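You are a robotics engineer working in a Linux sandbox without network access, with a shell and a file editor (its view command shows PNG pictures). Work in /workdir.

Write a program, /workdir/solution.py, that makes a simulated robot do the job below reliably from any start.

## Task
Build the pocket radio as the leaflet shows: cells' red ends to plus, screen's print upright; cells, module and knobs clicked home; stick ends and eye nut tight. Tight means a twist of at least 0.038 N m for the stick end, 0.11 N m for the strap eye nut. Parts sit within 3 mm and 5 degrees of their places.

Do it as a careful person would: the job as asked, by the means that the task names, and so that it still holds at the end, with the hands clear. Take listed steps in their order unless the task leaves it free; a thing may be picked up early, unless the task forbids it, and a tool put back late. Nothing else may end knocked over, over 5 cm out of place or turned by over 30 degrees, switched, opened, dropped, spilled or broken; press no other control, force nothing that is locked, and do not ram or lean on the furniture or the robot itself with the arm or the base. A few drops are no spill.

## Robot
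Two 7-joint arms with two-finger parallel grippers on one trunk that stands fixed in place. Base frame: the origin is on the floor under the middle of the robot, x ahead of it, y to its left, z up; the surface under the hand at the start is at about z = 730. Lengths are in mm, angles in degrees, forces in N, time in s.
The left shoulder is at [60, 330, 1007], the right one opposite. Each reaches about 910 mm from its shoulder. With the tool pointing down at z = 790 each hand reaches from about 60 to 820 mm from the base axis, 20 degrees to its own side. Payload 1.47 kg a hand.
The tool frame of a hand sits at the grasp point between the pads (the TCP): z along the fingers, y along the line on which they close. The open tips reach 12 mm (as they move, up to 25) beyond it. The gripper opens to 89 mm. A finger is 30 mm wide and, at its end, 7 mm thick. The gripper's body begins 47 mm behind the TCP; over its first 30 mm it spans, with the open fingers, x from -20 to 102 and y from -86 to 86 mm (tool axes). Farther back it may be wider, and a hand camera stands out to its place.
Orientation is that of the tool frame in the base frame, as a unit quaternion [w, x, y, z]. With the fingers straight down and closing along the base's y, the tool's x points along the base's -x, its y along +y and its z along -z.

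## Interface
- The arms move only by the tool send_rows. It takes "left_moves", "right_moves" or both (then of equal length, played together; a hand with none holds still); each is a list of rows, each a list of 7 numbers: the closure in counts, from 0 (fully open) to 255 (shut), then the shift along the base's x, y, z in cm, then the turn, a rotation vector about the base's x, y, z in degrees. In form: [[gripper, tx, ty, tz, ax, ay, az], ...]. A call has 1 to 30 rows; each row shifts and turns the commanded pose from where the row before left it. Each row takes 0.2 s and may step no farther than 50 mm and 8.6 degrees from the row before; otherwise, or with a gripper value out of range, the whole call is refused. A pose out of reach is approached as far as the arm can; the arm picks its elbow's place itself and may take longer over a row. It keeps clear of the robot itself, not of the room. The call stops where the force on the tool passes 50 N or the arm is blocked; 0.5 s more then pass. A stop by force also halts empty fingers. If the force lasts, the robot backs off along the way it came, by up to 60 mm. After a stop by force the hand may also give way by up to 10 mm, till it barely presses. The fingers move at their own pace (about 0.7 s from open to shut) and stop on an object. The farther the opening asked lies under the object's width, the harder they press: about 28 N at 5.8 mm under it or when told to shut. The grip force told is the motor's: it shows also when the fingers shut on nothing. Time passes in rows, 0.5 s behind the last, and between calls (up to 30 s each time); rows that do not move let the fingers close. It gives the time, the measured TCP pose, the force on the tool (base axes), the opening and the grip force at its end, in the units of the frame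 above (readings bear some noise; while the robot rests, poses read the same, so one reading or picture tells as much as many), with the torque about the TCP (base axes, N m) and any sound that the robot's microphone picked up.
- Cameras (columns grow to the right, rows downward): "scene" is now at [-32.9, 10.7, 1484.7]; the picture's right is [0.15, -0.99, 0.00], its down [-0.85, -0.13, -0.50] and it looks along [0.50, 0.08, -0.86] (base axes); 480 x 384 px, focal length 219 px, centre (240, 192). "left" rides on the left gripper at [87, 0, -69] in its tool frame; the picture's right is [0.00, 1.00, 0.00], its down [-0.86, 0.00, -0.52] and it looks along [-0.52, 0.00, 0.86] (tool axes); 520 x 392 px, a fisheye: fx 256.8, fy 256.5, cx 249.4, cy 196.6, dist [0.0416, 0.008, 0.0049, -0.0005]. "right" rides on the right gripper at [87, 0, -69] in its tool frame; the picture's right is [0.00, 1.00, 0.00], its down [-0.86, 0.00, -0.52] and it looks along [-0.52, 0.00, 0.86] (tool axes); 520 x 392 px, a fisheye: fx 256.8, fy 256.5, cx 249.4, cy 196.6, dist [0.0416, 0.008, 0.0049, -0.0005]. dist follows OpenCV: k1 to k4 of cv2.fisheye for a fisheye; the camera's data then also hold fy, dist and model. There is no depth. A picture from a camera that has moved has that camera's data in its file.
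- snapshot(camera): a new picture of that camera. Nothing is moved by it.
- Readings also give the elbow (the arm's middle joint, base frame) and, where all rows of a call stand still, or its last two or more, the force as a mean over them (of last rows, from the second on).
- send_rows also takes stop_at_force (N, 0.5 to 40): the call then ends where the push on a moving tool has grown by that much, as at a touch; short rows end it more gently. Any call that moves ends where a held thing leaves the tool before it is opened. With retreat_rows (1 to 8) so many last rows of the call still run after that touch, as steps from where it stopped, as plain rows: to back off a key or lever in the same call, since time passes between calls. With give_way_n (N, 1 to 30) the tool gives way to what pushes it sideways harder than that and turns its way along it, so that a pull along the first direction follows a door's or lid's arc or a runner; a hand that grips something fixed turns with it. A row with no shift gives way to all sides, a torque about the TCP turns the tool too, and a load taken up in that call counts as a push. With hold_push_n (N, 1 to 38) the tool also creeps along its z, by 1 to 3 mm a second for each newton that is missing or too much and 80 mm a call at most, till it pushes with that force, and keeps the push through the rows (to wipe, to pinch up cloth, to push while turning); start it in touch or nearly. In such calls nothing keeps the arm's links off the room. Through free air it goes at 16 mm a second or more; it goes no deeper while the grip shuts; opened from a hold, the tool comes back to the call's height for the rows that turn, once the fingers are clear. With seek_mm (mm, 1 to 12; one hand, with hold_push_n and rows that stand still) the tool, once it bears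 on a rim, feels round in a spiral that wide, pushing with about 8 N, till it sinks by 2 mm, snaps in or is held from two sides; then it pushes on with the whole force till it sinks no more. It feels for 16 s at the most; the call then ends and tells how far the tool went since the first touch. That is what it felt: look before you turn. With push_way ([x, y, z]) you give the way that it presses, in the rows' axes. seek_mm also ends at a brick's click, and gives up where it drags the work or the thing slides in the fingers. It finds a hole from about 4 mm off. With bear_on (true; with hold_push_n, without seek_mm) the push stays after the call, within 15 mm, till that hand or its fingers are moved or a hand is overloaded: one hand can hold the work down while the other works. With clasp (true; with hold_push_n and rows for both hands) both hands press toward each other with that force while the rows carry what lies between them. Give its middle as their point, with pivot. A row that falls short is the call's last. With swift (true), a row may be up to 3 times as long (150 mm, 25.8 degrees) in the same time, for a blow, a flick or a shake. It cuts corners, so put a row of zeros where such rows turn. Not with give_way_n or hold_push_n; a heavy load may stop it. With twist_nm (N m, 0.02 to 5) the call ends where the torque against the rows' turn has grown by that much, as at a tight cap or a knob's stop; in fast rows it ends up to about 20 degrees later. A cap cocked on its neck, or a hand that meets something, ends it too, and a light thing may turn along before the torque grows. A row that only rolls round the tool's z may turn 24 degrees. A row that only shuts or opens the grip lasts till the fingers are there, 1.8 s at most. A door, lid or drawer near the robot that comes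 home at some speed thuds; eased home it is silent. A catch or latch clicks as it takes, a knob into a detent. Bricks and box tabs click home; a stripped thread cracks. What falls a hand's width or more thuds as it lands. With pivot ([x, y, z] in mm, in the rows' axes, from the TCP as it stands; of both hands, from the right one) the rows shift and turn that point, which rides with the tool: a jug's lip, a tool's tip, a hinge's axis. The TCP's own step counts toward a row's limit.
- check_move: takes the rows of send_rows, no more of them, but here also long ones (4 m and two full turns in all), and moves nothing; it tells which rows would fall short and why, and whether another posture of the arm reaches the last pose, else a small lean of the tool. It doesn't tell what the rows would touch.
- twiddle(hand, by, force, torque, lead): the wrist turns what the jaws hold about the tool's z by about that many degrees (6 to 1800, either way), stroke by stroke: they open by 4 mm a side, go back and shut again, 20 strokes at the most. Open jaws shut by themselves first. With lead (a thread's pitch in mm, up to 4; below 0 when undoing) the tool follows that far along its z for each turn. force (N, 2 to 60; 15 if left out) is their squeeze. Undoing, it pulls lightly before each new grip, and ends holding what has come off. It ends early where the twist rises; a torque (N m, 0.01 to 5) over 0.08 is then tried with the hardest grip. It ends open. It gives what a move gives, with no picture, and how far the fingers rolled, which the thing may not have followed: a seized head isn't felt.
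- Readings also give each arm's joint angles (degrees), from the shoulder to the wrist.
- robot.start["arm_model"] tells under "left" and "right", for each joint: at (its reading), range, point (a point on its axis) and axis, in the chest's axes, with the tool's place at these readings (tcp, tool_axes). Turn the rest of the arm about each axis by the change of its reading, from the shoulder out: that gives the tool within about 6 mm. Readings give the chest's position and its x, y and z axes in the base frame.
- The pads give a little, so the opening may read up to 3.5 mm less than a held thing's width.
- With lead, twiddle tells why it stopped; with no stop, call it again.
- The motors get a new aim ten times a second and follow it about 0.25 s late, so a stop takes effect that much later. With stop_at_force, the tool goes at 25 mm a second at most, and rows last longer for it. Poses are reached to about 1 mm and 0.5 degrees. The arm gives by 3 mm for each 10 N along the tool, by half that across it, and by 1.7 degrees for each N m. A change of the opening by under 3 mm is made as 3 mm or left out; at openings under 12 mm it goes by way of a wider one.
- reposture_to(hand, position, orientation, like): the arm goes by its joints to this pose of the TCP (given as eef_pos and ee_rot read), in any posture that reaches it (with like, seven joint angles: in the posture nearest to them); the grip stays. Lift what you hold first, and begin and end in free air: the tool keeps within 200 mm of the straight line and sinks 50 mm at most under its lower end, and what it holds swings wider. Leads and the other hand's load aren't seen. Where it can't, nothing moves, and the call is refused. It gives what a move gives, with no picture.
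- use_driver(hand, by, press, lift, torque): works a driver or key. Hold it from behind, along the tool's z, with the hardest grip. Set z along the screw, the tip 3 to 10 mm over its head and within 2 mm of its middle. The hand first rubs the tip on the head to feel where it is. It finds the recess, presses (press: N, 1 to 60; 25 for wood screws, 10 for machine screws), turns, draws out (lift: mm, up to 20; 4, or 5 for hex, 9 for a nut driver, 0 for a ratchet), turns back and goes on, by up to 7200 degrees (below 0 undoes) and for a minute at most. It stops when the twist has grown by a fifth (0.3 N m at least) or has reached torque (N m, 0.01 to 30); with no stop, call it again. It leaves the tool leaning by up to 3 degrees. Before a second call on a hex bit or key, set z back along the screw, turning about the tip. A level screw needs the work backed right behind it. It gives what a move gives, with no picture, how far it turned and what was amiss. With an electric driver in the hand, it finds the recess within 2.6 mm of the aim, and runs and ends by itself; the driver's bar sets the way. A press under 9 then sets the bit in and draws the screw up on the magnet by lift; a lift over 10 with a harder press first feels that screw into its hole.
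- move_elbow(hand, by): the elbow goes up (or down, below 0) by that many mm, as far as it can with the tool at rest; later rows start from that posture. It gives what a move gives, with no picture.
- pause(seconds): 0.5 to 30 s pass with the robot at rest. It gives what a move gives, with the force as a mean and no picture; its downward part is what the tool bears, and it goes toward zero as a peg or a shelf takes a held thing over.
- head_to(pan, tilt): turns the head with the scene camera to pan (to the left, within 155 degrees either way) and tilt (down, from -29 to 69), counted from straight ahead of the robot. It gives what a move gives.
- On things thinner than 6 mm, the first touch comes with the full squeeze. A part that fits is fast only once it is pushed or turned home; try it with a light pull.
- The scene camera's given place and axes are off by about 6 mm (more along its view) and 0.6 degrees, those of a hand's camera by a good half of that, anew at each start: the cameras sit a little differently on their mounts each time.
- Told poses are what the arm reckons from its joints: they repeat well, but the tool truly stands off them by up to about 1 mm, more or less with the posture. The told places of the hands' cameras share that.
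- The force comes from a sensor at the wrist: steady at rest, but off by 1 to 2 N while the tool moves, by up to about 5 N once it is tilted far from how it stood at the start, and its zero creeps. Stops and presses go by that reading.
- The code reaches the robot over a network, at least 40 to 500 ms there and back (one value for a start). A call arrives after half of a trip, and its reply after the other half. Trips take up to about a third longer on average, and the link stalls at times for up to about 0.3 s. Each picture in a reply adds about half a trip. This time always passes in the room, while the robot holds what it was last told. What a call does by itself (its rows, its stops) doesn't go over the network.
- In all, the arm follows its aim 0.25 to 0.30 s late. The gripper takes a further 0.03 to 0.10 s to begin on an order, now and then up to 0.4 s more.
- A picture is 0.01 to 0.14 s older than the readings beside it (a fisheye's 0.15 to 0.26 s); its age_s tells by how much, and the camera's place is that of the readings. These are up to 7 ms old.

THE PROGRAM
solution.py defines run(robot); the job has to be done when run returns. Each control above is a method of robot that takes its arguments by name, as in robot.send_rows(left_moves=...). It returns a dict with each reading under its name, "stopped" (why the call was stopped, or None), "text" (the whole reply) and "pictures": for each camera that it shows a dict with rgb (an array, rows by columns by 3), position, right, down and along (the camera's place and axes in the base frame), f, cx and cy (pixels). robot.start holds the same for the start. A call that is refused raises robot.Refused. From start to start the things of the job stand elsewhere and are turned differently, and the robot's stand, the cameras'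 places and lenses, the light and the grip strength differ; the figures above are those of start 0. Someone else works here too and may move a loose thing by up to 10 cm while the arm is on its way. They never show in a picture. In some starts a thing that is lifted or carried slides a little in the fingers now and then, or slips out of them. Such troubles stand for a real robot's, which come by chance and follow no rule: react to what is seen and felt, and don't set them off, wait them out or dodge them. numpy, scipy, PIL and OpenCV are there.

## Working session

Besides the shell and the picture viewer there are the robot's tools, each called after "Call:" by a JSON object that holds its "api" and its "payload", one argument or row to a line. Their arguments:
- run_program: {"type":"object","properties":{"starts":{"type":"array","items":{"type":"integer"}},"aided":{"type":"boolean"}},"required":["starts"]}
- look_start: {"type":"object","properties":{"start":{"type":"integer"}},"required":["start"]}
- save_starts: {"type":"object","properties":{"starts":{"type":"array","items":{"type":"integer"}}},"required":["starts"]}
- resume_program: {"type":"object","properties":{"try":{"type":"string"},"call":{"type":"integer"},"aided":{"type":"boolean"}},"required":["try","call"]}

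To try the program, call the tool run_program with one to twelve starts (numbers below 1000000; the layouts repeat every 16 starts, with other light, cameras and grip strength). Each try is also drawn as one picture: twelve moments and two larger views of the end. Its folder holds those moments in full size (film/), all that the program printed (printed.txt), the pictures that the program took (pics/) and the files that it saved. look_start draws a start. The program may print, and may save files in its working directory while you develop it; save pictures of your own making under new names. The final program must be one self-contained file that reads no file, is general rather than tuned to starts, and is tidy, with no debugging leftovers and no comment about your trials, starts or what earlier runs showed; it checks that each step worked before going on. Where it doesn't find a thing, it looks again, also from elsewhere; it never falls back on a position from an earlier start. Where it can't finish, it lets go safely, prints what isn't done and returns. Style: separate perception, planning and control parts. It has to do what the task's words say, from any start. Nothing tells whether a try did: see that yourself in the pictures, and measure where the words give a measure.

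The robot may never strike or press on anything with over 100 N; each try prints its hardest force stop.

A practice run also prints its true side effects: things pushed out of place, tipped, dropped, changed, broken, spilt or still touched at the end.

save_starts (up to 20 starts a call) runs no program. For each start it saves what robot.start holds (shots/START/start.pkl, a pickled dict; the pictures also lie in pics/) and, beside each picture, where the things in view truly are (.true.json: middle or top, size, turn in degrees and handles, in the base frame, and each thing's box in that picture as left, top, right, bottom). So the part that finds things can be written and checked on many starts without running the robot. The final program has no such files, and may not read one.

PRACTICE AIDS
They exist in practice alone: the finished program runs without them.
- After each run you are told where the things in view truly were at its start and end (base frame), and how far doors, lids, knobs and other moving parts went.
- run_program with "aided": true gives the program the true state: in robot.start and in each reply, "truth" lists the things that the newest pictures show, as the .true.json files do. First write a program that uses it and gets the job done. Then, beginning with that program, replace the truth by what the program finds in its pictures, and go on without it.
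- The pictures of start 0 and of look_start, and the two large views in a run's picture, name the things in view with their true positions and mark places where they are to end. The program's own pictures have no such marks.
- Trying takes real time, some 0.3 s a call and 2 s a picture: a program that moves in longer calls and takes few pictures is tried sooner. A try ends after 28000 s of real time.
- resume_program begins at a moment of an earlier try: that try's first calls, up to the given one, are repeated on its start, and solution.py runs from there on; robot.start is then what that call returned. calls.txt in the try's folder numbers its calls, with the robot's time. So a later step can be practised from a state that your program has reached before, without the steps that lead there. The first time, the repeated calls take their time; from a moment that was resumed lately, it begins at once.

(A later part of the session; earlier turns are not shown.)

```bash
cd /workdir && cat src/a_geometry.py src/b_models.py src/b_models2.py src/b_models3.py src/b_models4.py
```

```text
"""Builds the pocket radio from the parts that lie around its jig.

Lengths are in mm and angles in degrees; a pose is a 4 x 4 matrix. The file has five parts:
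geometry, models of the things, perception, planning, and control with the job's steps.
"""
import dataclasses
import functools
import itertools

import cv2
import numpy as np
from scipy.optimize import least_squares
from scipy.spatial.transform import Rotation

# ======================================================================================
# Geometry
# ======================================================================================

X, Y, Z = np.eye(3)


def shift(x=0.0, y=0.0, z=0.0):
    pose = np.eye(4)
    pose[:3, 3] = x, y, z
    return pose


def turn(axis, angle=1.0):
    """A turn about the origin; the axis's length multiplies the angle."""
    pose = np.eye(4)
    pose[:3, :3] = cv2.Rodrigues(np.radians(angle) * np.asarray(axis, float))[0]
    return pose


def inverse(pose):
    back = np.eye(4)
    back[:3, :3] = pose[:3, :3].T
    back[:3, 3] = -pose[:3, :3].T @ pose[:3, 3]
    return back


def apply(pose, points):
    return np.asarray(points, float) @ pose[:3, :3].T + pose[:3, 3]


def placed(pose, position):
    """The same orientation at another position."""
    moved = pose.copy()
    moved[:3, 3] = position
    return moved


def nudged(pose, step, about=None):
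    """The pose after a shift step[:3] and a turn step[3:] about a point, both in the outer axes."""
    about = pose[:3, 3] if about is None else about
    return shift(*(about + step[:3])) @ turn(step[3:]) @ shift(*-about) @ pose


def turn_between(start, end):
    """The rotation vector, in the outer axes, that leads from one orientation to the other."""
    return Rotation.from_matrix(end[:3, :3] @ start[:3, :3].T).as_rotvec(degrees=True)


def swing(start, end):
    """The rotation vector of the shortest turn from one direction to the other."""
    axis = np.cross(start, end)
    return unit(axis) * np.degrees(np.arctan2(norm(axis), np.dot(start, end)))


def norm(vectors):
    return np.linalg.norm(vectors, axis=-1)


def unit(vectors):
    return vectors / np.maximum(norm(vectors), 1e-9)[..., None]


def heading(vector):
    return np.degrees(np.arctan2(vector[1], vector[0]))


def wrapped(angle, period=360.0):
    return (angle + period / 2) % period - period / 2


# ======================================================================================
# Models of the things
# ======================================================================================

BENCH_Z = 730.0
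BOARD_Z = 741.0

# The shell's frame has its origin under the shell's middle, on the board; x points to the gimbals' side.
# A floor mark: its place, its bars and the window around it (half sizes), and the colour mix that shows it.
PLUS = [(5.6, 1.5), (1.5, 5.6)], (6.7, 6.7), (0, 1, 0)
MINUS = [(1.5, 5.6)], (4, 7.4), (0, 1, 0)
FLOOR_MARKS = [((-42.0, 25.5, 3.2), *PLUS), ((-42.0, -49.5, 3.2), *PLUS),
               ((-42.0, 50.65, 3.2), *MINUS), ((-42.0, -24.35, 3.2), *MINUS),
               ((29.3, 43.9, 3.2), [(2.4, 17.75)], (6.7, 20), (1, 0, -1)),
               ((29.3, -44.05, 3.2), [(4.0, 17.75)], (6.7, 20), (-1, 0, 1))]


def disc(diameter, x=0.0, y=0.0):
    angles = np.linspace(0, 2 * np.pi, 24 if diameter > 10 else 12, endpoint=False)
    return np.c_[x + diameter / 2 * np.cos(angles), y + diameter / 2 * np.sin(angles)]


def oblong(length, width, x=0.0, y=0.0, corner=0.0):
    angles = np.radians([0, 30, 60, 90] if corner else [45])
    return np.array([(x + sx * (length / 2 - corner) + corner * np.cos(a + k * np.pi / 2),
                      y + sy * (width / 2 - corner) + corner * np.sin(a + k * np.pi / 2))
                     for k, (sx, sy) in enumerate(((1, 1), (-1, 1), (-1, -1), (1, -1))) for a in angles])


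def spaced(length, spacing):
    """Evenly spread fractions of a length, about the spacing apart."""
    count = max(1, int(length / spacing + 0.63))
    return (np.arange(count) + 0.5) / count


class Prism:
    """A convex outline drawn out along z; with no height, it is a print or a hole in a surface."""

    def __init__(self, outline, low, high, colour=None, pose=np.eye(4), edged=True):
        self.outline, self.low, self.high = outline, low, high
        self.colour, self.pose, self.edged = colour, pose, edged
        self.sides = np.c_[np.roll(outline, -1, 0) - outline, np.zeros(len(outline))]
        self.outward = unit(np.cross(self.sides, Z))
        normals = np.vstack([self.outward, Z, -Z]) @ pose[:3, :3].T
        offsets = np.r_[(self.outward[:, :2] * outline).sum(1), high, -low] + normals @ pose[:3, 3]
        self.planes = np.c_[normals, -offsets]
        self.corners = apply(pose, [(*point, z) for z in (low, high) for point in outline])

    def clearance(self, points):
        """How far the points lie outside; below zero inside."""
        return (points @ self.planes[:, :3].T + self.planes[:, 3]).max(-1)

    def edges(self, spacing):
        """Points on the edges, each with its direction and the normals of the two faces that meet there."""
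        found = []
        for i, (corner, side, out) in enumerate(zip(self.outline, self.sides, self.outward)):
            for fraction in spaced(norm(side), spacing):
                point = corner + fraction * side[:2]
                found.append([(*point, self.high), side / spacing * spaced(norm(side), spacing)[0] * 2,
                              out if self.high > self.low else -Z, Z])
                if self.high > self.low:
                    found.append([(*point, self.low), found[-1][1], out, -Z])
            if self.high - self.low > 2.5:
                for fraction in spaced(self.high - self.low, spacing):
                    found.append([(*corner, self.low + fraction * (self.high - self.low)), Z, out, self.outward[i - 1]])
        found = np.array(found) @ self.pose[:3, :3].T
        found[:, 0] += self.pose[:3, 3]
        return found

    def skin(self, spacing):
        """Points spread over the faces, each with its normal."""
        least, size = self.outline.min(0), np.ptp(self.outline, axis=0)
        caps = [least + size * fractions for fractions in itertools.product(*(spaced(s, spacing) for s in size))]
        caps = [point for point in caps if ((point - self.outline) * self.outward[:, :2]).sum(1).max() < -0.8]
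        found = [[(*point, self.high), Z] for point in caps]
        if self.high - self.low > 2.5:
            found += [[(*point, self.low), -Z] for point in caps]
            ends = np.cumsum(norm(self.sides))
            for along in spaced(ends[-1], spacing) * ends[-1]:
                i = np.searchsorted(ends, along)
                point = self.outline[i] + self.sides[i, :2] * (1 - (ends[i] - along) / norm(self.sides[i]))
                found += [[(*point, self.low + fraction * (self.high - self.low)), self.outward[i]]
                          for fraction in spaced(self.high - self.low, spacing)]
        found = np.reshape(found, (-1, 2, 3)) @ self.pose[:3, :3].T
        found[:, 0] += self.pose[:3, 3]
        return found


class Shape:
    """A thing made of prisms, with the sample points by which it is fitted to pictures."""

    def __init__(self, prisms, spacing=None):
        self.solids = [prism for prism in prisms if prism.high > prism.low]
        self.planes = np.vstack([solid.planes for solid in self.solids])
        self.firsts = np.cumsum([0] + [len(solid.planes) for solid in self.solids[:-1]])
        self.corners = np.vstack([solid.corners for solid in self.solids])
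        self.middle = (self.corners.min(0) + self.corners.max(0)) / 2
        self.radius = norm(self.corners - self.middle).max()
        self.points = np.vstack([self.corners, *(solid.corners.mean(0) for solid in self.solids)])
        if spacing:
            self.edges = np.vstack([prism.edges(spacing) for prism in prisms if prism.edged])
            self.points = np.vstack([self.points, self.edges[:, 0]])
            skin, colours = [np.zeros((0, 2, 3))], []
            for i, prism in enumerate(prisms):
                if prism.colour:
                    points = prism.skin(1.4 * spacing)
                    for cover in prisms[i + 1:]:
                        points = points[cover.clearance(points[:, 0]) > 0.8]
                    skin.append(points)
                    colours += [prism.colour] * len(points)
            self.skin, self.colours = np.vstack(skin), np.array(colours)

    def clearance(self, points):
        return np.min([solid.clearance(points) for solid in self.solids], 0)

    def hides(self, points, eye):
        """Which of the points the shape hides from the eye; all in the shape's own frame."""
        start = points @ self.planes[:, :3].T + self.planes[:, 3] + 0.15
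        rate = (eye - points) @ self.planes[:, :3].T
        crossing = -start / np.where(np.abs(rate) < 1e-9, 1e-9, rate)
        enter = np.maximum.reduceat(np.where(rate <= -1e-9, crossing, 0.0), self.firsts, 1)
        leave = np.minimum.reduceat(np.where(rate > -1e-9, crossing, 1.0), self.firsts, 1)
        return (np.maximum(enter, 0) < np.minimum(leave, 1)).any(1)


class Thing:
    """A shape at a pose. A part also has its kind and a score for how well the pictures bore it out."""

    def __init__(self, shape, pose, kind=None, score=0.0):
        self.shape, self.pose, self.kind, self.score = shape, pose, kind, score
        self.back = inverse(pose)
        self.middle = apply(pose, shape.middle)

    def at(self, pose):
        return Thing(self.shape, pose, self.kind, self.score)

    def points(self):
        return apply(self.pose, self.shape.points)

    def clearance(self, points):
        return self.shape.clearance(apply(self.back, points))

    def hides(self, points, eye):
        return self.shape.hides(apply(self.back, points), apply(self.back, eye))

    def gap(self, others, most=30.0):
        """The smallest distance to the other things, up to a limit; below zero where they overlap."""
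        own = self.points()
        for other in others:
            close = own[norm(own - other.middle) < other.shape.radius + most]
            if len(close):
                most = min(most, other.clearance(close).min(), self.clearance(other.points()).min())
        return most


# The hand, in the tool's frame.
DOWN = turn(Y, 180)
WIDEST = 88.8
PALM = Prism(oblong(46, 172, 3), -150, -47)
WRIST = Prism(disc(92), -250, -110)
HAND_CAMERA = Prism(oblong(76, 90, 64), -110, -47)
CAMERA_IN_TOOL = shift(87, 0, -69) @ turn(Z, 90) @ turn(X, -31.11)


def finger_reach(opening):
    """How far the fingertips stand beyond the TCP."""
    return np.interp(opening, [0, 8, 19, 33, 47, 68, 89], [24.6, 25.2, 25.4, 24.8, 23.3, 19.0, 12.1])


def finger_prisms(opening):
    """The two fingers with their links."""
    tip, half = finger_reach(opening), opening / 2
    return [prism for side in (1, -1) for prism in (
        Prism(oblong(30, 40, 0, tip - 20, corner=5), -half * side - 3.5 * (side + 1), -half * side - 3.5 * (side - 1),
              pose=turn(X, 90)),
        Prism(oblong(20, 12, 0, side * (half + 6)), tip - 40, tip - 7),
        Prism(oblong(36, 20, 0, side * (half + 11)), -50, tip - 38),
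        Prism(oblong(28, 42, 0, side * (half + 22)), -50, tip - 52))]


@functools.lru_cache(None)
def hand_shape(opening):
    return Shape([*finger_prisms(opening), PALM, WRIST, HAND_CAMERA], 8)

SIDES = (1, -1)
ALONG_Y = turn(X, -90)

# Things that stay where they are, in the shell's frame.
BACK_SHELL = Shape([Prism(oblong(130, 158, corner=12), 0, 7.5, "dark"), Prism(disc(4.7, 9), 30, 53.5, "steel")], 4)
JIG = Shape([Prism(outline, 0, 6.5) for a in SIDES for b in SIDES
             for outline in (oblong(6, 36, 68.8 * a, 68 * b), oblong(36, 6, 53.8 * a, 83 * b))])
STRIPS = Shape([Prism(oblong(3, 44, x, y), 0, 3) for x in (-127.5, -106.5) for y in (167, 268)]
               + [Prism(oblong(30, 7, -30, y), 0, 6.5) for y in (-181.5, -241.7)], 8)
BOARD = Shape([Prism(oblong(300, 640, -35), -30, 0)])
BENCH = Shape([Prism(oblong(1000, 1500, 230, 290), -60, BENCH_Z - BOARD_Z)])
WORK_AREA = (-45, 25, 0), (197, 455)
SURROUNDINGS = Shape([Prism(oblong(400, 500, 200), -50, 330, pose=shift(148, -50, -11) @ turn(Y, 26)),
                      Prism(oblong(90, 110, 195, 315), -11, 16), Prism(oblong(400, 400, 180, 715), -11, 5)])

# The parts, each in a frame that lies as the shell's once the part is in its place.
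CELL = Shape([Prism(disc(18.3), -22.1, 32.3, "green", ALONG_Y), Prism(disc(18.3), -31.3, -22.1, "red", ALONG_Y),
              Prism(disc(6), -32.4, -31.3, None, ALONG_Y, edged=False)], 3)
MODULE = Shape([Prism(oblong(33.2, 23.2), 0, 24.7, "brass")], 3)
SCREEN = Shape([Prism(oblong(21.8, 108), 0, 1.0, "board"), Prism(oblong(21.3, 51.8), 1.0, 12.7, "dark"),
                Prism(oblong(16.5, 46.6), 12.7, 12.7, "display"), Prism(oblong(7.9, 9.7, 0, -15), 12.7, 12.7, "dark")]
               + [prism for side in SIDES for prism in (
                   Prism(oblong(11, 11, 0, 44 * side), 1.0, 7.7, "steel"),
                   Prism(disc(5.5, 0, 44 * side), 7.7, 25.3, "steel"),
                   Prism(disc(4.4, 0, 32 * side), 1.0, 1.0))], 3)
FACE_SHELL = Shape([Prism(oblong(129.8, 157.8, corner=11.2), 0, 25.9, "white"),
                    Prism(oblong(16.6, 47.6, -12), 25.9, 25.9),
                    Prism(oblong(42, 29, 24.5, corner=4), 25.9, 38, "grey"),
                    Prism(disc(10, 34), 38, 38, "white"), Prism(disc(6.8, 9), 38, 38)]
                   + [Prism(disc(size, x, 44 * side), 25.9, 25.9)
                      for side in SIDES for size, x in ((39.4, 29), (8.5, -12))], 6)
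KNOB = Shape([Prism(disc(15.6), 0, 12.4, "orange")], 2)
STICK_END = Shape([Prism(disc(12.5), 0, 17.5, "steel")], 2)
EYE_NUT = Shape([Prism(disc(16.4), 0, 10.1, "brass"), Prism(disc(14, 0, 16.8), -1.4, 1.4, "brass", turn(X, 90))]
                + [Prism(disc(8.6, 0, 16.8), z, z, None, turn(X, 90)) for z in (-1.4, 1.4)], 2)


def gimbal_shape(colour):
    return Shape([Prism(oblong(45.9, 45.9, corner=3), 0, 26.2, "dark"), Prism(disc(38.2), 26.2, 30.6, colour),
                  Prism(disc(31.1), 30.6, 30.6, "dark"), Prism(disc(7), 30.6, 39, None, edged=False),
                  Prism(disc(3.8), 39, 48, "steel")]
                 + [Prism(disc(3.8, 19 * a, 19 * b), 26.8, 26.8) for a in SIDES for b in SIDES], 4)


# Colours against the board's wood, as log(red / green), log(blue / green) and log brightness: mean and spread.
COLOURS = {"wood": ((0.0, 0.0, -0.03), (0.03, 0.04, 0.2)), "mat": ((-0.32, 0.16, -0.12), (0.055, 0.045, 0.25)),
           "red": ((0.85, 0.12, -0.6), (0.3, 0.12, 0.45)), "green": ((-0.78, -0.35, -0.4), (0.2, 0.13, 0.33)),
           "blue": ((-0.55, 0.75, -0.65), (0.15, 0.18, 0.55)), "orange": ((0.38, -0.36, -0.33), (0.12, 0.19, 0.37)),
           "brass": ((0.06, -0.4, -0.35), (0.1, 0.22, 0.4)), "white": ((-0.14, 0.24, 0.4), (0.04, 0.055, 0.2)),
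           "grey": ((-0.13, 0.25, -0.32), (0.04, 0.06, 0.25)), "steel": ((-0.11, 0.2, 0.0), (0.06, 0.08, 0.35)),
           "display": ((-0.2, 0.15, 0.22), (0.045, 0.06, 0.16)), "board": ((-0.52, -0.04, -0.75), (0.19, 0.11, 0.33)),
           "dark": ((-0.1, 0.19, -0.95), (0.13, 0.16, 0.4))}

UPRIGHT = np.eye(4)
LYING = turn(Y, 90)
ROUND = 30


@dataclasses.dataclass(eq=False)
class Kind:
    """A sort of part.

    colours, blob: what gives it away in a picture, and the width of that patch.
    sure: the score from which a fit counts as the part.
    rests: the orientations in which it can lie, each with the turn about the vertical after which it looks the same.
    symmetry: the turn about its own z after which it fits its seat again.
    grips: the ways to hold it that leave room for the fingers in the radio, each as the place of the
        fingertips' middle, the turn of the jaws about z, and the width.
    bore: the diameter of a hole that alone tells its bottom from its top.
    ribbed: whether ribs alone tell its top from its other sides.
    """

    name: str
    shape: Shape
    colours: tuple
    blob: int
    sure: float
    rests: list
    symmetry: int
    grips: list
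    bore: float = 0.0
    ribbed: bool = False


def gimbal_kind(name, colour):
    return Kind(name, gimbal_shape(colour), (colour, "dark"), 22, 0.6, [(UPRIGHT, 90), (LYING, 360)], 90,
                [((0, 0, 18), 90, 46)])


# From the largest to the smallest.
KINDS = {kind.name: kind for kind in (
    Kind("face shell", FACE_SHELL, ("white",), 60, 0.6, [(UPRIGHT, 360)], 360,
         [((24.5, 0, 28), 0, 29.5), ((24.5, 0, 28), 90, 42)]),
    Kind("screen board", SCREEN, ("display", "board"), 26, 0.55, [(UPRIGHT, 360)], 360,
         [((0, y, 3.5), 90, 21.3) for y in (-20, 20)]),
    gimbal_kind("pitch gimbal", "blue"),
    gimbal_kind("throttle gimbal", "red"),
    Kind("cell", CELL, ("green",), 18, 0.6, [(UPRIGHT, 360)], 360, [((0, 0, -5), 90, 18.3)]),
    Kind("link module", MODULE, ("brass",), 15, 0.64, [(UPRIGHT, 180), (LYING, 180)], 180,
         [((0, 0, 12), 0, 23.5)], ribbed=True),
    Kind("eye nut", EYE_NUT, ("brass",), 8, 0.5,
         [(LYING @ turn(Z, roll), 360) for roll in (0, 60, 120)] + [(turn(Y, 115) @ turn(Z, 90), 360), (UPRIGHT, 180)],
         ROUND, [((0, 0, 2.5), 0, 16.4)]),
    Kind("knob", KNOB, ("orange",), 7, 0.48, [(UPRIGHT, 0), (LYING, 180)], ROUND,
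         [((0, 0, 2.5), 0, 15.8)], bore=6.0),
    Kind("stick end", STICK_END, ("steel",), 7, 0.5, [(LYING, 180), (UPRIGHT, 0)], ROUND,
         [((0, 0, 5), 0, 12.5)], bore=3.8))}


@dataclasses.dataclass(eq=False)
class Step:
    """One part's way into the radio.

    seat: where its origin ends, in the shell's frame.
    rim: how high over the seat it can first hit something.
    caught: from how high over the seat it is guided, and may be pushed or turned home.
    push: the force that clicks it home. thread: the pitch and the twist that makes it tight.
    """

    name: str
    kind: Kind
    seat: tuple
    rim: float
    caught: float
    push: float = 0.0
    thread: tuple = ()


# In the leaflet's order.
STEPS = (
    Step("left cell", KINDS["cell"], (-42, 37.5, 14), 14, 9, push=22),
    Step("right cell", KINDS["cell"], (-42, -37.5, 14), 14, 9, push=22),
    Step("link module", KINDS["link module"], (35.5, 0, 3), 10, 5.5, push=26),
    Step("screen board", KINDS["screen board"], (-12, 0, 18), 9, 2.2),
    Step("throttle gimbal", KINDS["throttle gimbal"], (29, 44, 3), 12, 2.2),
    Step("pitch gimbal", KINDS["pitch gimbal"], (29, -44, 3), 12, 2.2),
    Step("face shell", KINDS["face shell"], (0, 0, 8), 24, 2.0),
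    Step("eye nut", KINDS["eye nut"], (9, 0, 46), 8, 6, thread=(0.8, 0.16)),
    Step("left knob", KINDS["knob"], (-12, 44, 36), 8, 6, push=24),
    Step("right knob", KINDS["knob"], (-12, -44, 36), 8, 6, push=24),
    Step("left stick end", KINDS["stick end"], (29, 44, 44), 8, 6, thread=(0.7, 0.06)),
    Step("right stick end", KINDS["stick end"], (29, -44, 44), 8, 6, thread=(0.7, 0.06)))
```

```bash
cd /workdir && cat src/c_view.py src/d_calib.py src/e_fit.py src/f_find.py src/f_marks.py
```

```text
# ======================================================================================
# Perception
# ======================================================================================

class View:
    """One picture with the pose of its camera and, for a hand's camera, of the tool."""

    def __init__(self, picture, tool_position=None, opening=0.0, mount=CAMERA_IN_TOOL):
        self.rgb = np.asarray(picture["rgb"], np.float32)
        self.focal = np.array([picture["f"], picture.get("fy", picture["f"])])
        self.centre = np.array([picture["cx"], picture["cy"]])
        self.distortion = picture.get("dist")
        self.camera = np.eye(4)
        self.camera[:3] = np.transpose([picture[key] for key in ("right", "down", "along", "position")])
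        self.tensors = {0: edge_tensor(self.rgb)}
        self.tints, self.likeness = None, {}
        if tool_position is not None:
            self.tool = placed(self.camera @ inverse(CAMERA_IN_TOOL), tool_position)
            self.camera = self.tool @ mount
            self.gripper = Thing(Shape([PALM, *finger_prisms(opening)]), self.tool)

    def project(self, points, camera=None):
        local = apply(inverse(self.camera if camera is None else camera), points)
        if self.distortion is None:
            return self.centre + self.focal * local[..., :2] / np.maximum(local[..., 2:], 1.0)
        radius = norm(local[..., :2]) + 1e-9
        angle = np.arctan2(radius, local[..., 2])
        bent = angle * np.polyval([*self.distortion[::-1], 1.0], angle ** 2)
        return self.centre + self.focal * local[..., :2] * (bent / radius)[..., None]

    def scale_at(self, point):
        """Pixels for each mm at that point."""
        return self.focal[0] / norm(point - self.camera[:3, 3])

    def tensor(self, blur=0):
        """The edge tensor, smeared over so many pixels for a rough search."""
        if blur not in self.tensors:
            self.tensors[blur] = cv2.GaussianBlur(self.tensors[0], (0, 0), blur) * np.hypot(1, blur)
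        return self.tensors[blur]

    def balance(self, site):
        """Takes the board's wood nearby as the measure for all colours, since glare and shade vary."""
        spots = apply(site, [(x, y, 0) for x in range(-180, 111, 8) for y in range(-312, 313, 8)
                             if abs(x) > 75 or abs(y) > 90])
        pixels = self.project(spots[in_sight(self, spots)])
        if len(pixels) < 60:
            pixels = np.mgrid[60:460:8, 20:200:8].reshape(2, -1).T
        logs = np.log(cv2.GaussianBlur(self.rgb, (0, 0), 0.7) + 10)
        colours = sample(logs, pixels[None])[0]
        woody = (colours[:, 0] > colours[:, 1]) & (colours[:, 1] > colours[:, 2] + 0.09)
        woody |= woody.sum() < 40
        usual = np.median(colours[woody], 0)
        woody &= np.abs(colours - usual).max(1) < 0.45
        sums = np.zeros((len(logs) // 8 + 1, logs.shape[1] // 8 + 1, 4), np.float32)
        np.add.at(sums, tuple(pixels[woody, ::-1].astype(int).T // 8), np.c_[colours - usual, woody][woody])
        sums = cv2.resize(cv2.GaussianBlur(sums, (0, 0), 4), logs.shape[1::-1])
        logs -= usual + sums[..., :3] / (sums[..., 3:] + 0.01)
        self.tints = logs @ np.float32([[1, 0, 1 / 3], [-1, -1, 1 / 3], [0, 1, 1 / 3]])

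    def colour(self, name):
        """Per pixel, from 0 to 1, how much more it looks like this colour than like the ground."""
        def density(key):
            mean, spread = np.float32(COLOURS[key])
            return np.exp(-0.5 * (((self.tints - mean) / spread) ** 2).sum(2)) / spread.prod()

        if not self.likeness:
            self.likeness["ground"] = density("wood") + density("mat") + 2.0
        if name not in self.likeness:
            own = density(name)
            self.likeness[name] = own / (own + self.likeness["ground"])
        return self.likeness[name]

    def flattened(self, frame, half, scale, image=None):
        """The picture laid on the frame's xy plane: rows run along its x, columns along its y."""
        xs, ys = (np.arange(-round(h * scale), round(h * scale) + 1) / scale for h in half)
        points = apply(frame, np.stack(np.broadcast_arrays(xs[:, None], ys[None], 0.0), -1))
        return sample(self.rgb if image is None else image, self.project(points))


def sample(image, pixels):
    pixels = np.asarray(pixels, np.float32)
    return cv2.remap(image, pixels[..., 0], pixels[..., 1], cv2.INTER_LINEAR)


def peak(response):
    """The highest value of a response map and its place, from the map's middle, finer than a cell."""
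    cell = np.array(np.unravel_index(response.argmax(), response.shape))
    place = cell - (np.array(response.shape) - 1) / 2
    if (cell == 0).any() or (cell == np.array(response.shape) - 1).any():
        return -1.0, place
    for axis, step in enumerate(np.eye(2, dtype=int)):
        before, top, after = (response[tuple(cell + k * step)] for k in (-1, 0, 1))
        place[axis] += 0.5 * (before - after) / min(before - 2 * top + after, -1e-9)
    return float(response.max()), place


def find_shell(view, guess, half):
    """The dark back shell on its light board, within a window around the guess: its pose and a score."""
    template = np.ones((91, 105), np.float32)
    template[12:-12, 12:-12] = 0
    best = -1.0, guess
    for yaw in range(-30, 31, 5):
        frame = guess @ turn(Z, yaw)
        patch = view.flattened(frame @ shift(z=6), np.add(half, (90, 104)), 0.5) @ np.float32([1, 0, -0.7])
        patch = np.log(np.maximum(patch, 0) + 25)
        contrast = cv2.matchTemplate(patch, template, cv2.TM_CCOEFF) / template.var() / template.size
        score, offset = peak(cv2.matchTemplate(patch, template, cv2.TM_CCOEFF_NORMED) * np.tanh(np.abs(contrast) * 2))
        best = max(best, (score, frame @ shift(*2 * offset)), key=lambda match: match[0])
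    return best[::-1]


def mark_template(bars, half, scale):
    """A picture of a mark that is made of centred bars, each given by its half sizes."""
    xs, ys = (np.abs(np.arange(-round(h * scale), round(h * scale) + 1)) for h in half)
    ink = [np.outer(np.clip(a * scale - xs + 0.5, 0, 1), np.clip(b * scale - ys + 0.5, 0, 1)) for a, b in bars]
    return cv2.GaussianBlur(np.max(ink, 0).astype(np.float32), (0, 0), 0.45 * scale)


def match_mark(view, shell, mark, reach, scale=3):
    """How well a floor mark fits at each offset from the place where the shell's pose puts it."""
    place, bars, half, tint = mark
    patch = view.flattened(shell @ shift(*place), np.add(half, reach), scale) @ np.float32(tint)
    if sum(tint) == 0:
        patch = cv2.GaussianBlur(patch - np.median(patch), (0, 0), 0.5 * scale)
        patch = np.maximum(patch - 0.15 * patch.max(), 0)
    return cv2.matchTemplate(patch, mark_template(bars, half, scale), cv2.TM_CCOEFF_NORMED)


def see_marks(view, shell, reach):
    """The floor marks that the view shows, as places on the shell and their pixels."""
    joint = sum(np.maximum(match_mark(view, shell, mark, reach, 1.5), 0) ** 2 for mark in FLOOR_MARKS)
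    shell = shell @ shift(*peak(joint)[1] / 1.5)
    places, pixels = [], []
    for mark in FLOOR_MARKS:
        score, offset = peak(match_mark(view, shell, mark, 3))
        if score > 0.72:
            places.append(mark[0])
            pixels.append(view.project(apply(shell @ shift(*offset / 3), mark[0])))
    return np.reshape(places, (-1, 3)), np.reshape(pixels, (-1, 2))


def calibrate(views, shell):
    """Fits a hand camera's mount and the back shell's pose to the floor marks in several views.

    Returns the mount, the shell's pose and how many marks bear them out.
    """
    def unpack(x):
        return nudged(CAMERA_IN_TOOL, x[:6]), shell @ shift(x[6], x[7]) @ turn(Z, x[8])

    def misses(x):
        mount, pose = unpack(x)
        slack = x[9:].reshape(-1, 6)
        return np.concatenate([view.project(apply(pose, places), nudged(view.tool, give) @ mount) - pixels
                               for view, give, (places, pixels) in zip(views, slack, seen)])

    spread = np.r_[[5.0] * 3, [0.6] * 3, 50, 50, 10, np.tile([0.35] * 3 + [0.06] * 3, len(views))]
    x = np.zeros(len(spread))
    for reach in (22, 4):
        seen = [see_marks(view, unpack(x)[1], reach) for view in views]
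        x = least_squares(lambda x: np.r_[misses(x).ravel() / 0.2, x / spread], x, loss="soft_l1", x_scale=spread).x
        for view in views:
            view.camera = view.tool @ unpack(x)[0]
    return *unpack(x), int((norm(misses(x)) < 0.6).sum())


def edge_tensor(rgb):
    """Per pixel, how strongly the colour changes in each direction, apart from the local brightness."""
    mixed = rgb @ np.float32([[0.33, 1.1, 0.0], [0.34, -1.1, 1.0], [0.33, 0.0, -1.0]])
    mixed = cv2.GaussianBlur(mixed, (0, 0), 0.6)
    level = cv2.GaussianBlur(mixed[..., 0], (0, 0), 7)[..., None] + 25
    gx, gy = (cv2.Sobel(mixed, cv2.CV_32F, *order, ksize=3, scale=1 / 8) / level for order in ((1, 0), (0, 1)))
    return np.dstack([(gx * gx).sum(2), (gx * gy).sum(2), (gy * gy).sum(2)])


def edge_strength(tensor, pixels, normals):
    """The strength of edges that run square to the normals; pixels is (points, samples, 2)."""
    xx, xy, yy = np.moveaxis(sample(tensor, pixels), -1, 0)
    nx, ny = normals.astype(np.float32).T[..., None]
    across = xx * nx * nx + 2 * xy * nx * ny + yy * ny * ny
    return np.sqrt(np.maximum(2 * across - xx - yy, 0))


def in_sight(view, points, blockers=()):
    """Which points lie in the picture and are not hidden by the gripper or the blockers."""
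    pixels = view.project(points)
    height, width = view.rgb.shape[:2]
    seen = ((pixels > 4) & (pixels < (width - 5, height - 5))).all(1) & (norm(pixels - view.centre) < 290)
    for thing in [*blockers, view.gripper]:
        seen[seen] = ~thing.hides(points[seen], view.camera[:3, 3])
    return seen


def outline_in(view, thing, blockers=()):
    """The thing's visible edge points, with their pixels, their normals in the picture and their weights."""
    point, tangent, first, second = np.moveaxis(thing.shape.edges, 1, 0)
    sight = unit(apply(thing.back, view.camera[:3, 3]) - point)
    facing = np.sort([(sight * first).sum(1), (sight * second).sum(1)], 0)
    rim = (facing[0] <= 0) & (facing[1] > 0)
    crease = (facing[0] > 0) & ((first * second).sum(1) < 0.5)
    chosen = np.flatnonzero(rim | crease)
    chosen = chosen[in_sight(view, apply(thing.pose, point[chosen]), [thing, *blockers])]
    points = apply(thing.pose, point[chosen])
    pixels = view.project(points)
    along = view.project(apply(thing.pose, point[chosen] + tangent[chosen])) - pixels
    return points, pixels, unit(along) @ [[0, 1], [-1, 0]], norm(along) * np.where(rim[chosen], 1.0, 0.5)


def edge_offsets(view, pixels, normals, reach):
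    """How far along each normal the likeliest edge lies, and how clear it is, from 0 to 1."""
    steps = np.arange(-reach - 0.5, reach + 0.6, 0.5)
    profile = edge_strength(view.tensor(), pixels[:, None] + steps[:, None] * normals[:, None], normals)
    before, here, after = profile[:, :-2], profile[:, 1:-1], profile[:, 2:]
    merit = np.sqrt(here) * np.exp(-(steps[1:-1] / reach) ** 2) * (here > before) * (here >= after)
    best = np.arange(len(pixels)), merit.argmax(1)
    bend = np.minimum(before - 2 * here + after, -1e-9)[best]
    offsets = steps[1:-1][best[1]] + 0.25 * np.clip((before - after)[best] / bend, -1, 1)
    return offsets, np.tanh(here[best] / 0.06) ** 2 * (merit[best] > 0)


def refine(thing, views, frame, spread, blockers=(), reaches=(4, 3, 2, 1.5)):
    """The thing, moved until its edges lie on those of the views, with its score.

    The spread tells how far its pose may be off, in shifts and turns along the frame's axes.
    """
    axes = np.kron(np.eye(2), frame[:3, :3])
    about, start, step = frame[:3, 3], thing.pose, np.zeros(6)
    for reach in reaches:
        slopes, offsets, weights = [np.zeros((0, 6))], [], []
        for view in views:
            points, pixels, normals, weight = outline_in(view, thing, blockers)
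            if len(points):
                offset, clarity = edge_offsets(view, pixels, normals, reach)
                pull = np.transpose([((view.project(points + 0.1 * axis) - pixels) * normals).sum(1) * 10
                                     for axis in (X, Y, Z)])
                slopes.append(np.c_[pull, np.radians(np.cross(points - about, pull))] @ axes)
                offsets += [*offset]
                weights += [*(weight * clarity)]
        slopes, offsets, change = np.vstack(slopes), np.array(offsets), np.zeros(6)
        for _ in range(4):
            trust = weights / (1 + ((offsets - slopes @ change) / (0.35 * reach)) ** 2)
            change = np.linalg.solve((slopes.T * trust) @ slopes + np.diag(np.power(spread, -2.0)),
                                     (slopes.T * trust) @ offsets - step * np.power(spread, -2.0))
        step += change
        thing = thing.at(nudged(start, axes @ step, about))
    thing.score = agreement(thing, views, blockers=blockers)[0]
    return thing


def agreement(thing, views, shifts=np.zeros((1, 3)), blockers=(), slack=0.0):
    """How well the views bear out the thing's edges and colours at each shift of its pose, from 0 to 1."""
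    shape = thing.shape
    edges, most, colours = np.zeros(len(shifts)), 5.0, {}
    skin, outward = apply(thing.pose, shape.skin[:, 0]), shape.skin[:, 1] @ thing.pose[:3, :3].T
    for view in views:
        slides = view.project(thing.middle + shifts) - view.project(thing.middle)
        _, pixels, normals, weights = outline_in(view, thing, blockers)
        if len(pixels):
            blur = round(0.5 * slack * view.scale_at(thing.middle))
            edges += weights @ np.tanh(edge_strength(view.tensor(blur), pixels[:, None] + slides, normals) / 0.06)
            most += weights.sum()
        chosen = np.flatnonzero((unit(view.camera[:3, 3] - skin) * outward).sum(1) > 0.25)
        chosen = chosen[in_sight(view, skin[chosen], [thing, *blockers])]
        for name in set(shape.colours[chosen]):
            pixels = view.project(skin[chosen[shape.colours[chosen] == name]])
            colours.setdefault(name, []).append(sample(view.colour(name), pixels[:, None] + slides))
    if not colours:
        return np.zeros(len(shifts))
    colours = [np.vstack(parts) for parts in colours.values()]
    return 0.6 * edges / most + 0.4 * np.average([c.mean(0) for c in colours], 0, [len(c) ** 0.5 for c in colours])


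def on_bench(site, points, margin=0.0):
    centre, half = WORK_AREA
    return (np.abs(apply(inverse(site), points) - centre)[..., :2] < np.add(half, margin)).all(-1)


def candidates(kind, views, site, centre, half):
    """The places within a window where the kind's colours gather in a blob of its size, the best first."""
    frame = placed(site, (*centre[:2], BOARD_Z + kind.shape.middle[2]))
    half = np.add(half, 2 * kind.blob) // 2 * 2
    cells = np.stack(np.meshgrid(*(np.arange(-h, h + 1, 8.0) for h in half), [0.0], indexing="ij"), -1)
    points = apply(frame, cells.reshape(-1, 3))
    totals, cover = 0.0, 0.02
    for view in views:
        weight = in_sight(view, points) * on_bench(site, points, 8) * unit(view.camera[:3, 3] - points)[:, 2] ** 4
        maps = np.dstack([view.flattened(frame, half, 0.5, view.colour(name)) for name in kind.colours])
        weight = cv2.resize(weight.reshape(cells.shape[:2]), maps.shape[1::-1])[..., None]
        totals, cover = totals + weight * maps, cover + weight
    main, *beside = np.moveaxis(totals / cover, -1, 0)
    inner, outer = (cv2.GaussianBlur(main, (0, 0), kind.blob * factor) for factor in (0.35, 0.9))
    response = inner - outer
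    for layer in beside:
        response *= np.tanh(cv2.GaussianBlur(layer, (0, 0), 0.6 * kind.blob) / 0.05)
    tops = np.argwhere((response >= cv2.dilate(response, np.ones((kind.blob | 1,) * 2))) & (response > 0.015))
    places = [top * 2.0 - half for top in sorted(tops, key=lambda top: -response[tuple(top)])]
    return [apply(frame, (*place, 0)) for place in places if (np.abs(place) <= half - 2 * kind.blob + 2).all()]


def restings(shape, orientation, place, ground):
    """The poses in which the shape could lie about this place: level, or leaning where the ground steps."""
    pose = shift(*place[:2]) @ orientation @ shift(*-shape.middle)
    points = apply(pose, shape.edges[:, 0])
    points = points[points[:, 2] < points[:, 2].min() + 6]
    slopes = np.mgrid[-0.45:0.46:0.05, -0.45:0.46:0.05].reshape(2, -1).T
    found = {}
    for offset in (0 * X, 6 * X, -6 * X, 6 * Y, -6 * Y):
        heights = ground(points + offset)
        choice = slopes if np.ptp(heights) else np.zeros((1, 2))
        lifts = ((heights - points[:, 2]) - choice @ (points - place)[:, :2].T).max(1)
        best = np.argmin(lifts + 0.5 * norm(choice))
        lean = swing(Z, np.r_[-choice[best], 1])
        key = (*np.round(lean / 8), round(lifts[best] / 4))
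        found.setdefault(key, nudged(pose, np.r_[0, 0, lifts[best], lean], np.r_[place[:2], 0]))
    return list(found.values())


def examine(kind, views, place, ground, blockers):
    """The likeliest pose of a part near this place."""
    shape = kind.shape
    slack = max(shape.radius / 12, 1.5)
    steps = np.arange(-5, 6) * max(slack * 0.7, 1.6)
    shifts = np.array([(x, y, 0) for x in steps for y in steps])
    guesses = []
    for rest, period in kind.rests:
        for yaw in np.arange(0, max(period, 1), 10 if shape.radius > 20 else 20):
            for pose in restings(shape, turn(Z, yaw) @ rest, place, ground):
                scores = agreement(Thing(shape, pose), views, shifts, blockers, slack)
                guesses.append(Thing(shape, shift(*shifts[scores.argmax()]) @ pose, kind, scores.max()))
    fits = [settle(guess, views, ground, blockers, slack) for guess in sorted(guesses, key=lambda g: -g.score)[:5]]
    return settle(max(fits, key=lambda fit: fit.score), views, ground, blockers)


def settle(thing, views, ground, blockers, slack=1.0):
    """Refines the pose of a part that lies on the ground; it may lean only where the ground steps."""
    scale = max(view.scale_at(thing.middle) for view in views)
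    heights = ground(thing.middle + 1.1 * (thing.points() - thing.middle))
    spread = [3, 3, 2, 6, 6, 12] if np.ptp(heights) else [3, 3, 0.1, 0.1, 0.1, 12]
    reaches = np.geomspace(max(1.5 * slack * scale, 2.5), 1.5, 5).round(1)
    return refine(thing, views, shift(*thing.middle), spread, blockers, reaches)


class World:
    """What is known of the workplace: its fixed things, the radio as built so far and the loose parts."""

    def __init__(self, site):
        self.site = site
        self.strips, self.jig = Thing(STRIPS, site), Thing(JIG, site)
        self.floor = [Thing(BENCH, site), Thing(BOARD, site), self.strips, self.jig]
        self.surroundings = Thing(SURROUNDINGS, site)
        self.radio, self.loose, self.ghosts, self.boxes = [], [], [], []
        for thing in self.floor:
            self.bear_on(thing)
        self.build_in(Thing(BACK_SHELL, site))

    def bear_on(self, thing):
        """Takes the thing's wider solids as ground on which a part may lie."""
        for solid in thing.shape.solids:
            corners = apply(inverse(self.site) @ thing.pose, solid.corners)
            if np.ptp(corners, axis=0)[:2].prod() > 100:
                self.boxes.append((corners.min(0), corners.max(0)))

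    def build_in(self, thing):
        self.radio.append(thing)
        self.bear_on(thing)

    def ground(self, points):
        """The height of what lies fixed under each point."""
        local, (low, high) = apply(inverse(self.site), points)[:, None, :2], np.moveaxis(self.boxes, 1, 0)
        over = ((local > low[:, :2]) & (local < high[:, :2])).all(2)
        return BOARD_Z + np.where(over, high[:, 2], BENCH_Z - BOARD_Z).max(1)

    def lacking(self, kind, loose=None):
        """How many parts of the kind are neither built in nor known to lie somewhere."""
        known = self.radio + (self.loose if loose is None else loose)
        return sum(step.kind is kind for step in STEPS) - sum(thing.kind is kind for thing in known)

    def others(self, thing):
        return self.radio + [other for other in self.loose if other is not thing]

    def near(self, place, things, reach):
        return [thing for thing in things if norm((thing.middle - place)[:2]) < reach + thing.shape.radius]

    def search(self, views, centre, half, hints=(), on_radio=False):
        """Adds the lacking parts that the views show within a window; the hints are tried first."""
        known, fits = self.loose, []
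        for kind in KINDS.values():
            count = self.lacking(kind, known)
            if count < 1:
                continue
            larger = [thing for thing in self.loose if thing in known or thing.shape.radius > 1.6 * kind.shape.radius]
            taken = [self.surroundings, *larger] + ([] if on_radio else [self.jig, *self.radio])
            places = [hint.middle for hint in hints if hint.kind is kind]
            shunned = places + [ghost.middle for ghost in self.ghosts if ghost.kind is kind]
            places += [place for place in candidates(kind, views, self.site, centre, half)
                       if all(norm((place - other)[:2]) > 9 for other in shunned) and self.is_free(place, taken)]
            clear = 0
            for place in places[:count + 3]:
                blockers = self.near(place, self.radio + larger, 70 + kind.shape.radius)
                fit = examine(kind, views, place, self.ground, blockers)
                if fit.score > kind.sure and self.is_credible(fit, views, blockers, taken):
                    fits.append(fit)
                    clear += fit.score > kind.sure + 0.25
                if clear == count:
                    break
            self.loose = list(known)
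            for fit in sorted(fits, key=lambda fit: fit.kind.sure - fit.score):
                if self.lacking(fit.kind) > 0 and fit.gap(self.loose, 0) > -3:
                    self.loose.append(fit)

    def is_free(self, place, things):
        column = np.array([(*place[:2], z) for z in range(735, 780, 8)])
        return on_bench(self.site, place) and all(thing.clearance(column).min() > 1 for thing in things)

    def is_credible(self, fit, views, blockers, taken):
        """Whether a fit lies on a free place, sticks in nothing fixed and is mostly in plain view."""
        plain, whole = (sum(outline_in(view, fit, things)[3].sum() for view in views) for things in (blockers, []))
        return (self.is_free(fit.middle, taken) and plain > 0.5 * whole
                and fit.gap([self.surroundings, *self.radio[1:]], 0) > -3)


def telling_face(thing):
    """The frame of the face that tells which way up a part is, with z pointing out of it."""
    return thing.pose @ (shift(z=thing.shape.corners[:, 2].max()) if thing.kind.ribbed else turn(X, 180))


def marking(thing, view):
    """How clearly the telling face shows its ribs or its bore, 1 being borderline; None if it isn't in view."""
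    face, size = telling_face(thing), thing.shape.corners.max(0)[:2]
    if unit(view.camera[:3, 3] - face[:3, 3]) @ face[:3, 2] < 0.4 or not in_sight(view, face[None, :3, 3])[0]:
        return None
    if thing.kind.ribbed:
        profile = np.log(view.flattened(face, size - 2.5, 3).mean(2) + 10).mean(0, keepdims=True)
        return (profile - cv2.GaussianBlur(profile, (0, 0), 5))[:, 3:-3].std() / 0.02
    patch = cv2.GaussianBlur(np.log(view.flattened(face, size + 2, 3).mean(2) + 10), (0, 0), 1.5)
    ring = np.round(3 * disc(thing.kind.bore / 2 + size[0])).astype(int)
    dip = np.min([np.roll(patch, step, (0, 1)) for step in ring], 0) - patch
    middle = len(patch) // 2
    return dip[middle - 5:middle + 6, middle - 5:middle + 6].max() / 0.1


def lookalikes(thing):
    """The poses of a part that have the same outline as this one."""
    middle = thing.shape.middle
    angles = (0, 90, 180, 270) if thing.kind.ribbed else (0, 180)
    return [thing.at(thing.pose @ shift(*middle) @ turn(X, angle) @ shift(*-middle)) for angle in angles]
```

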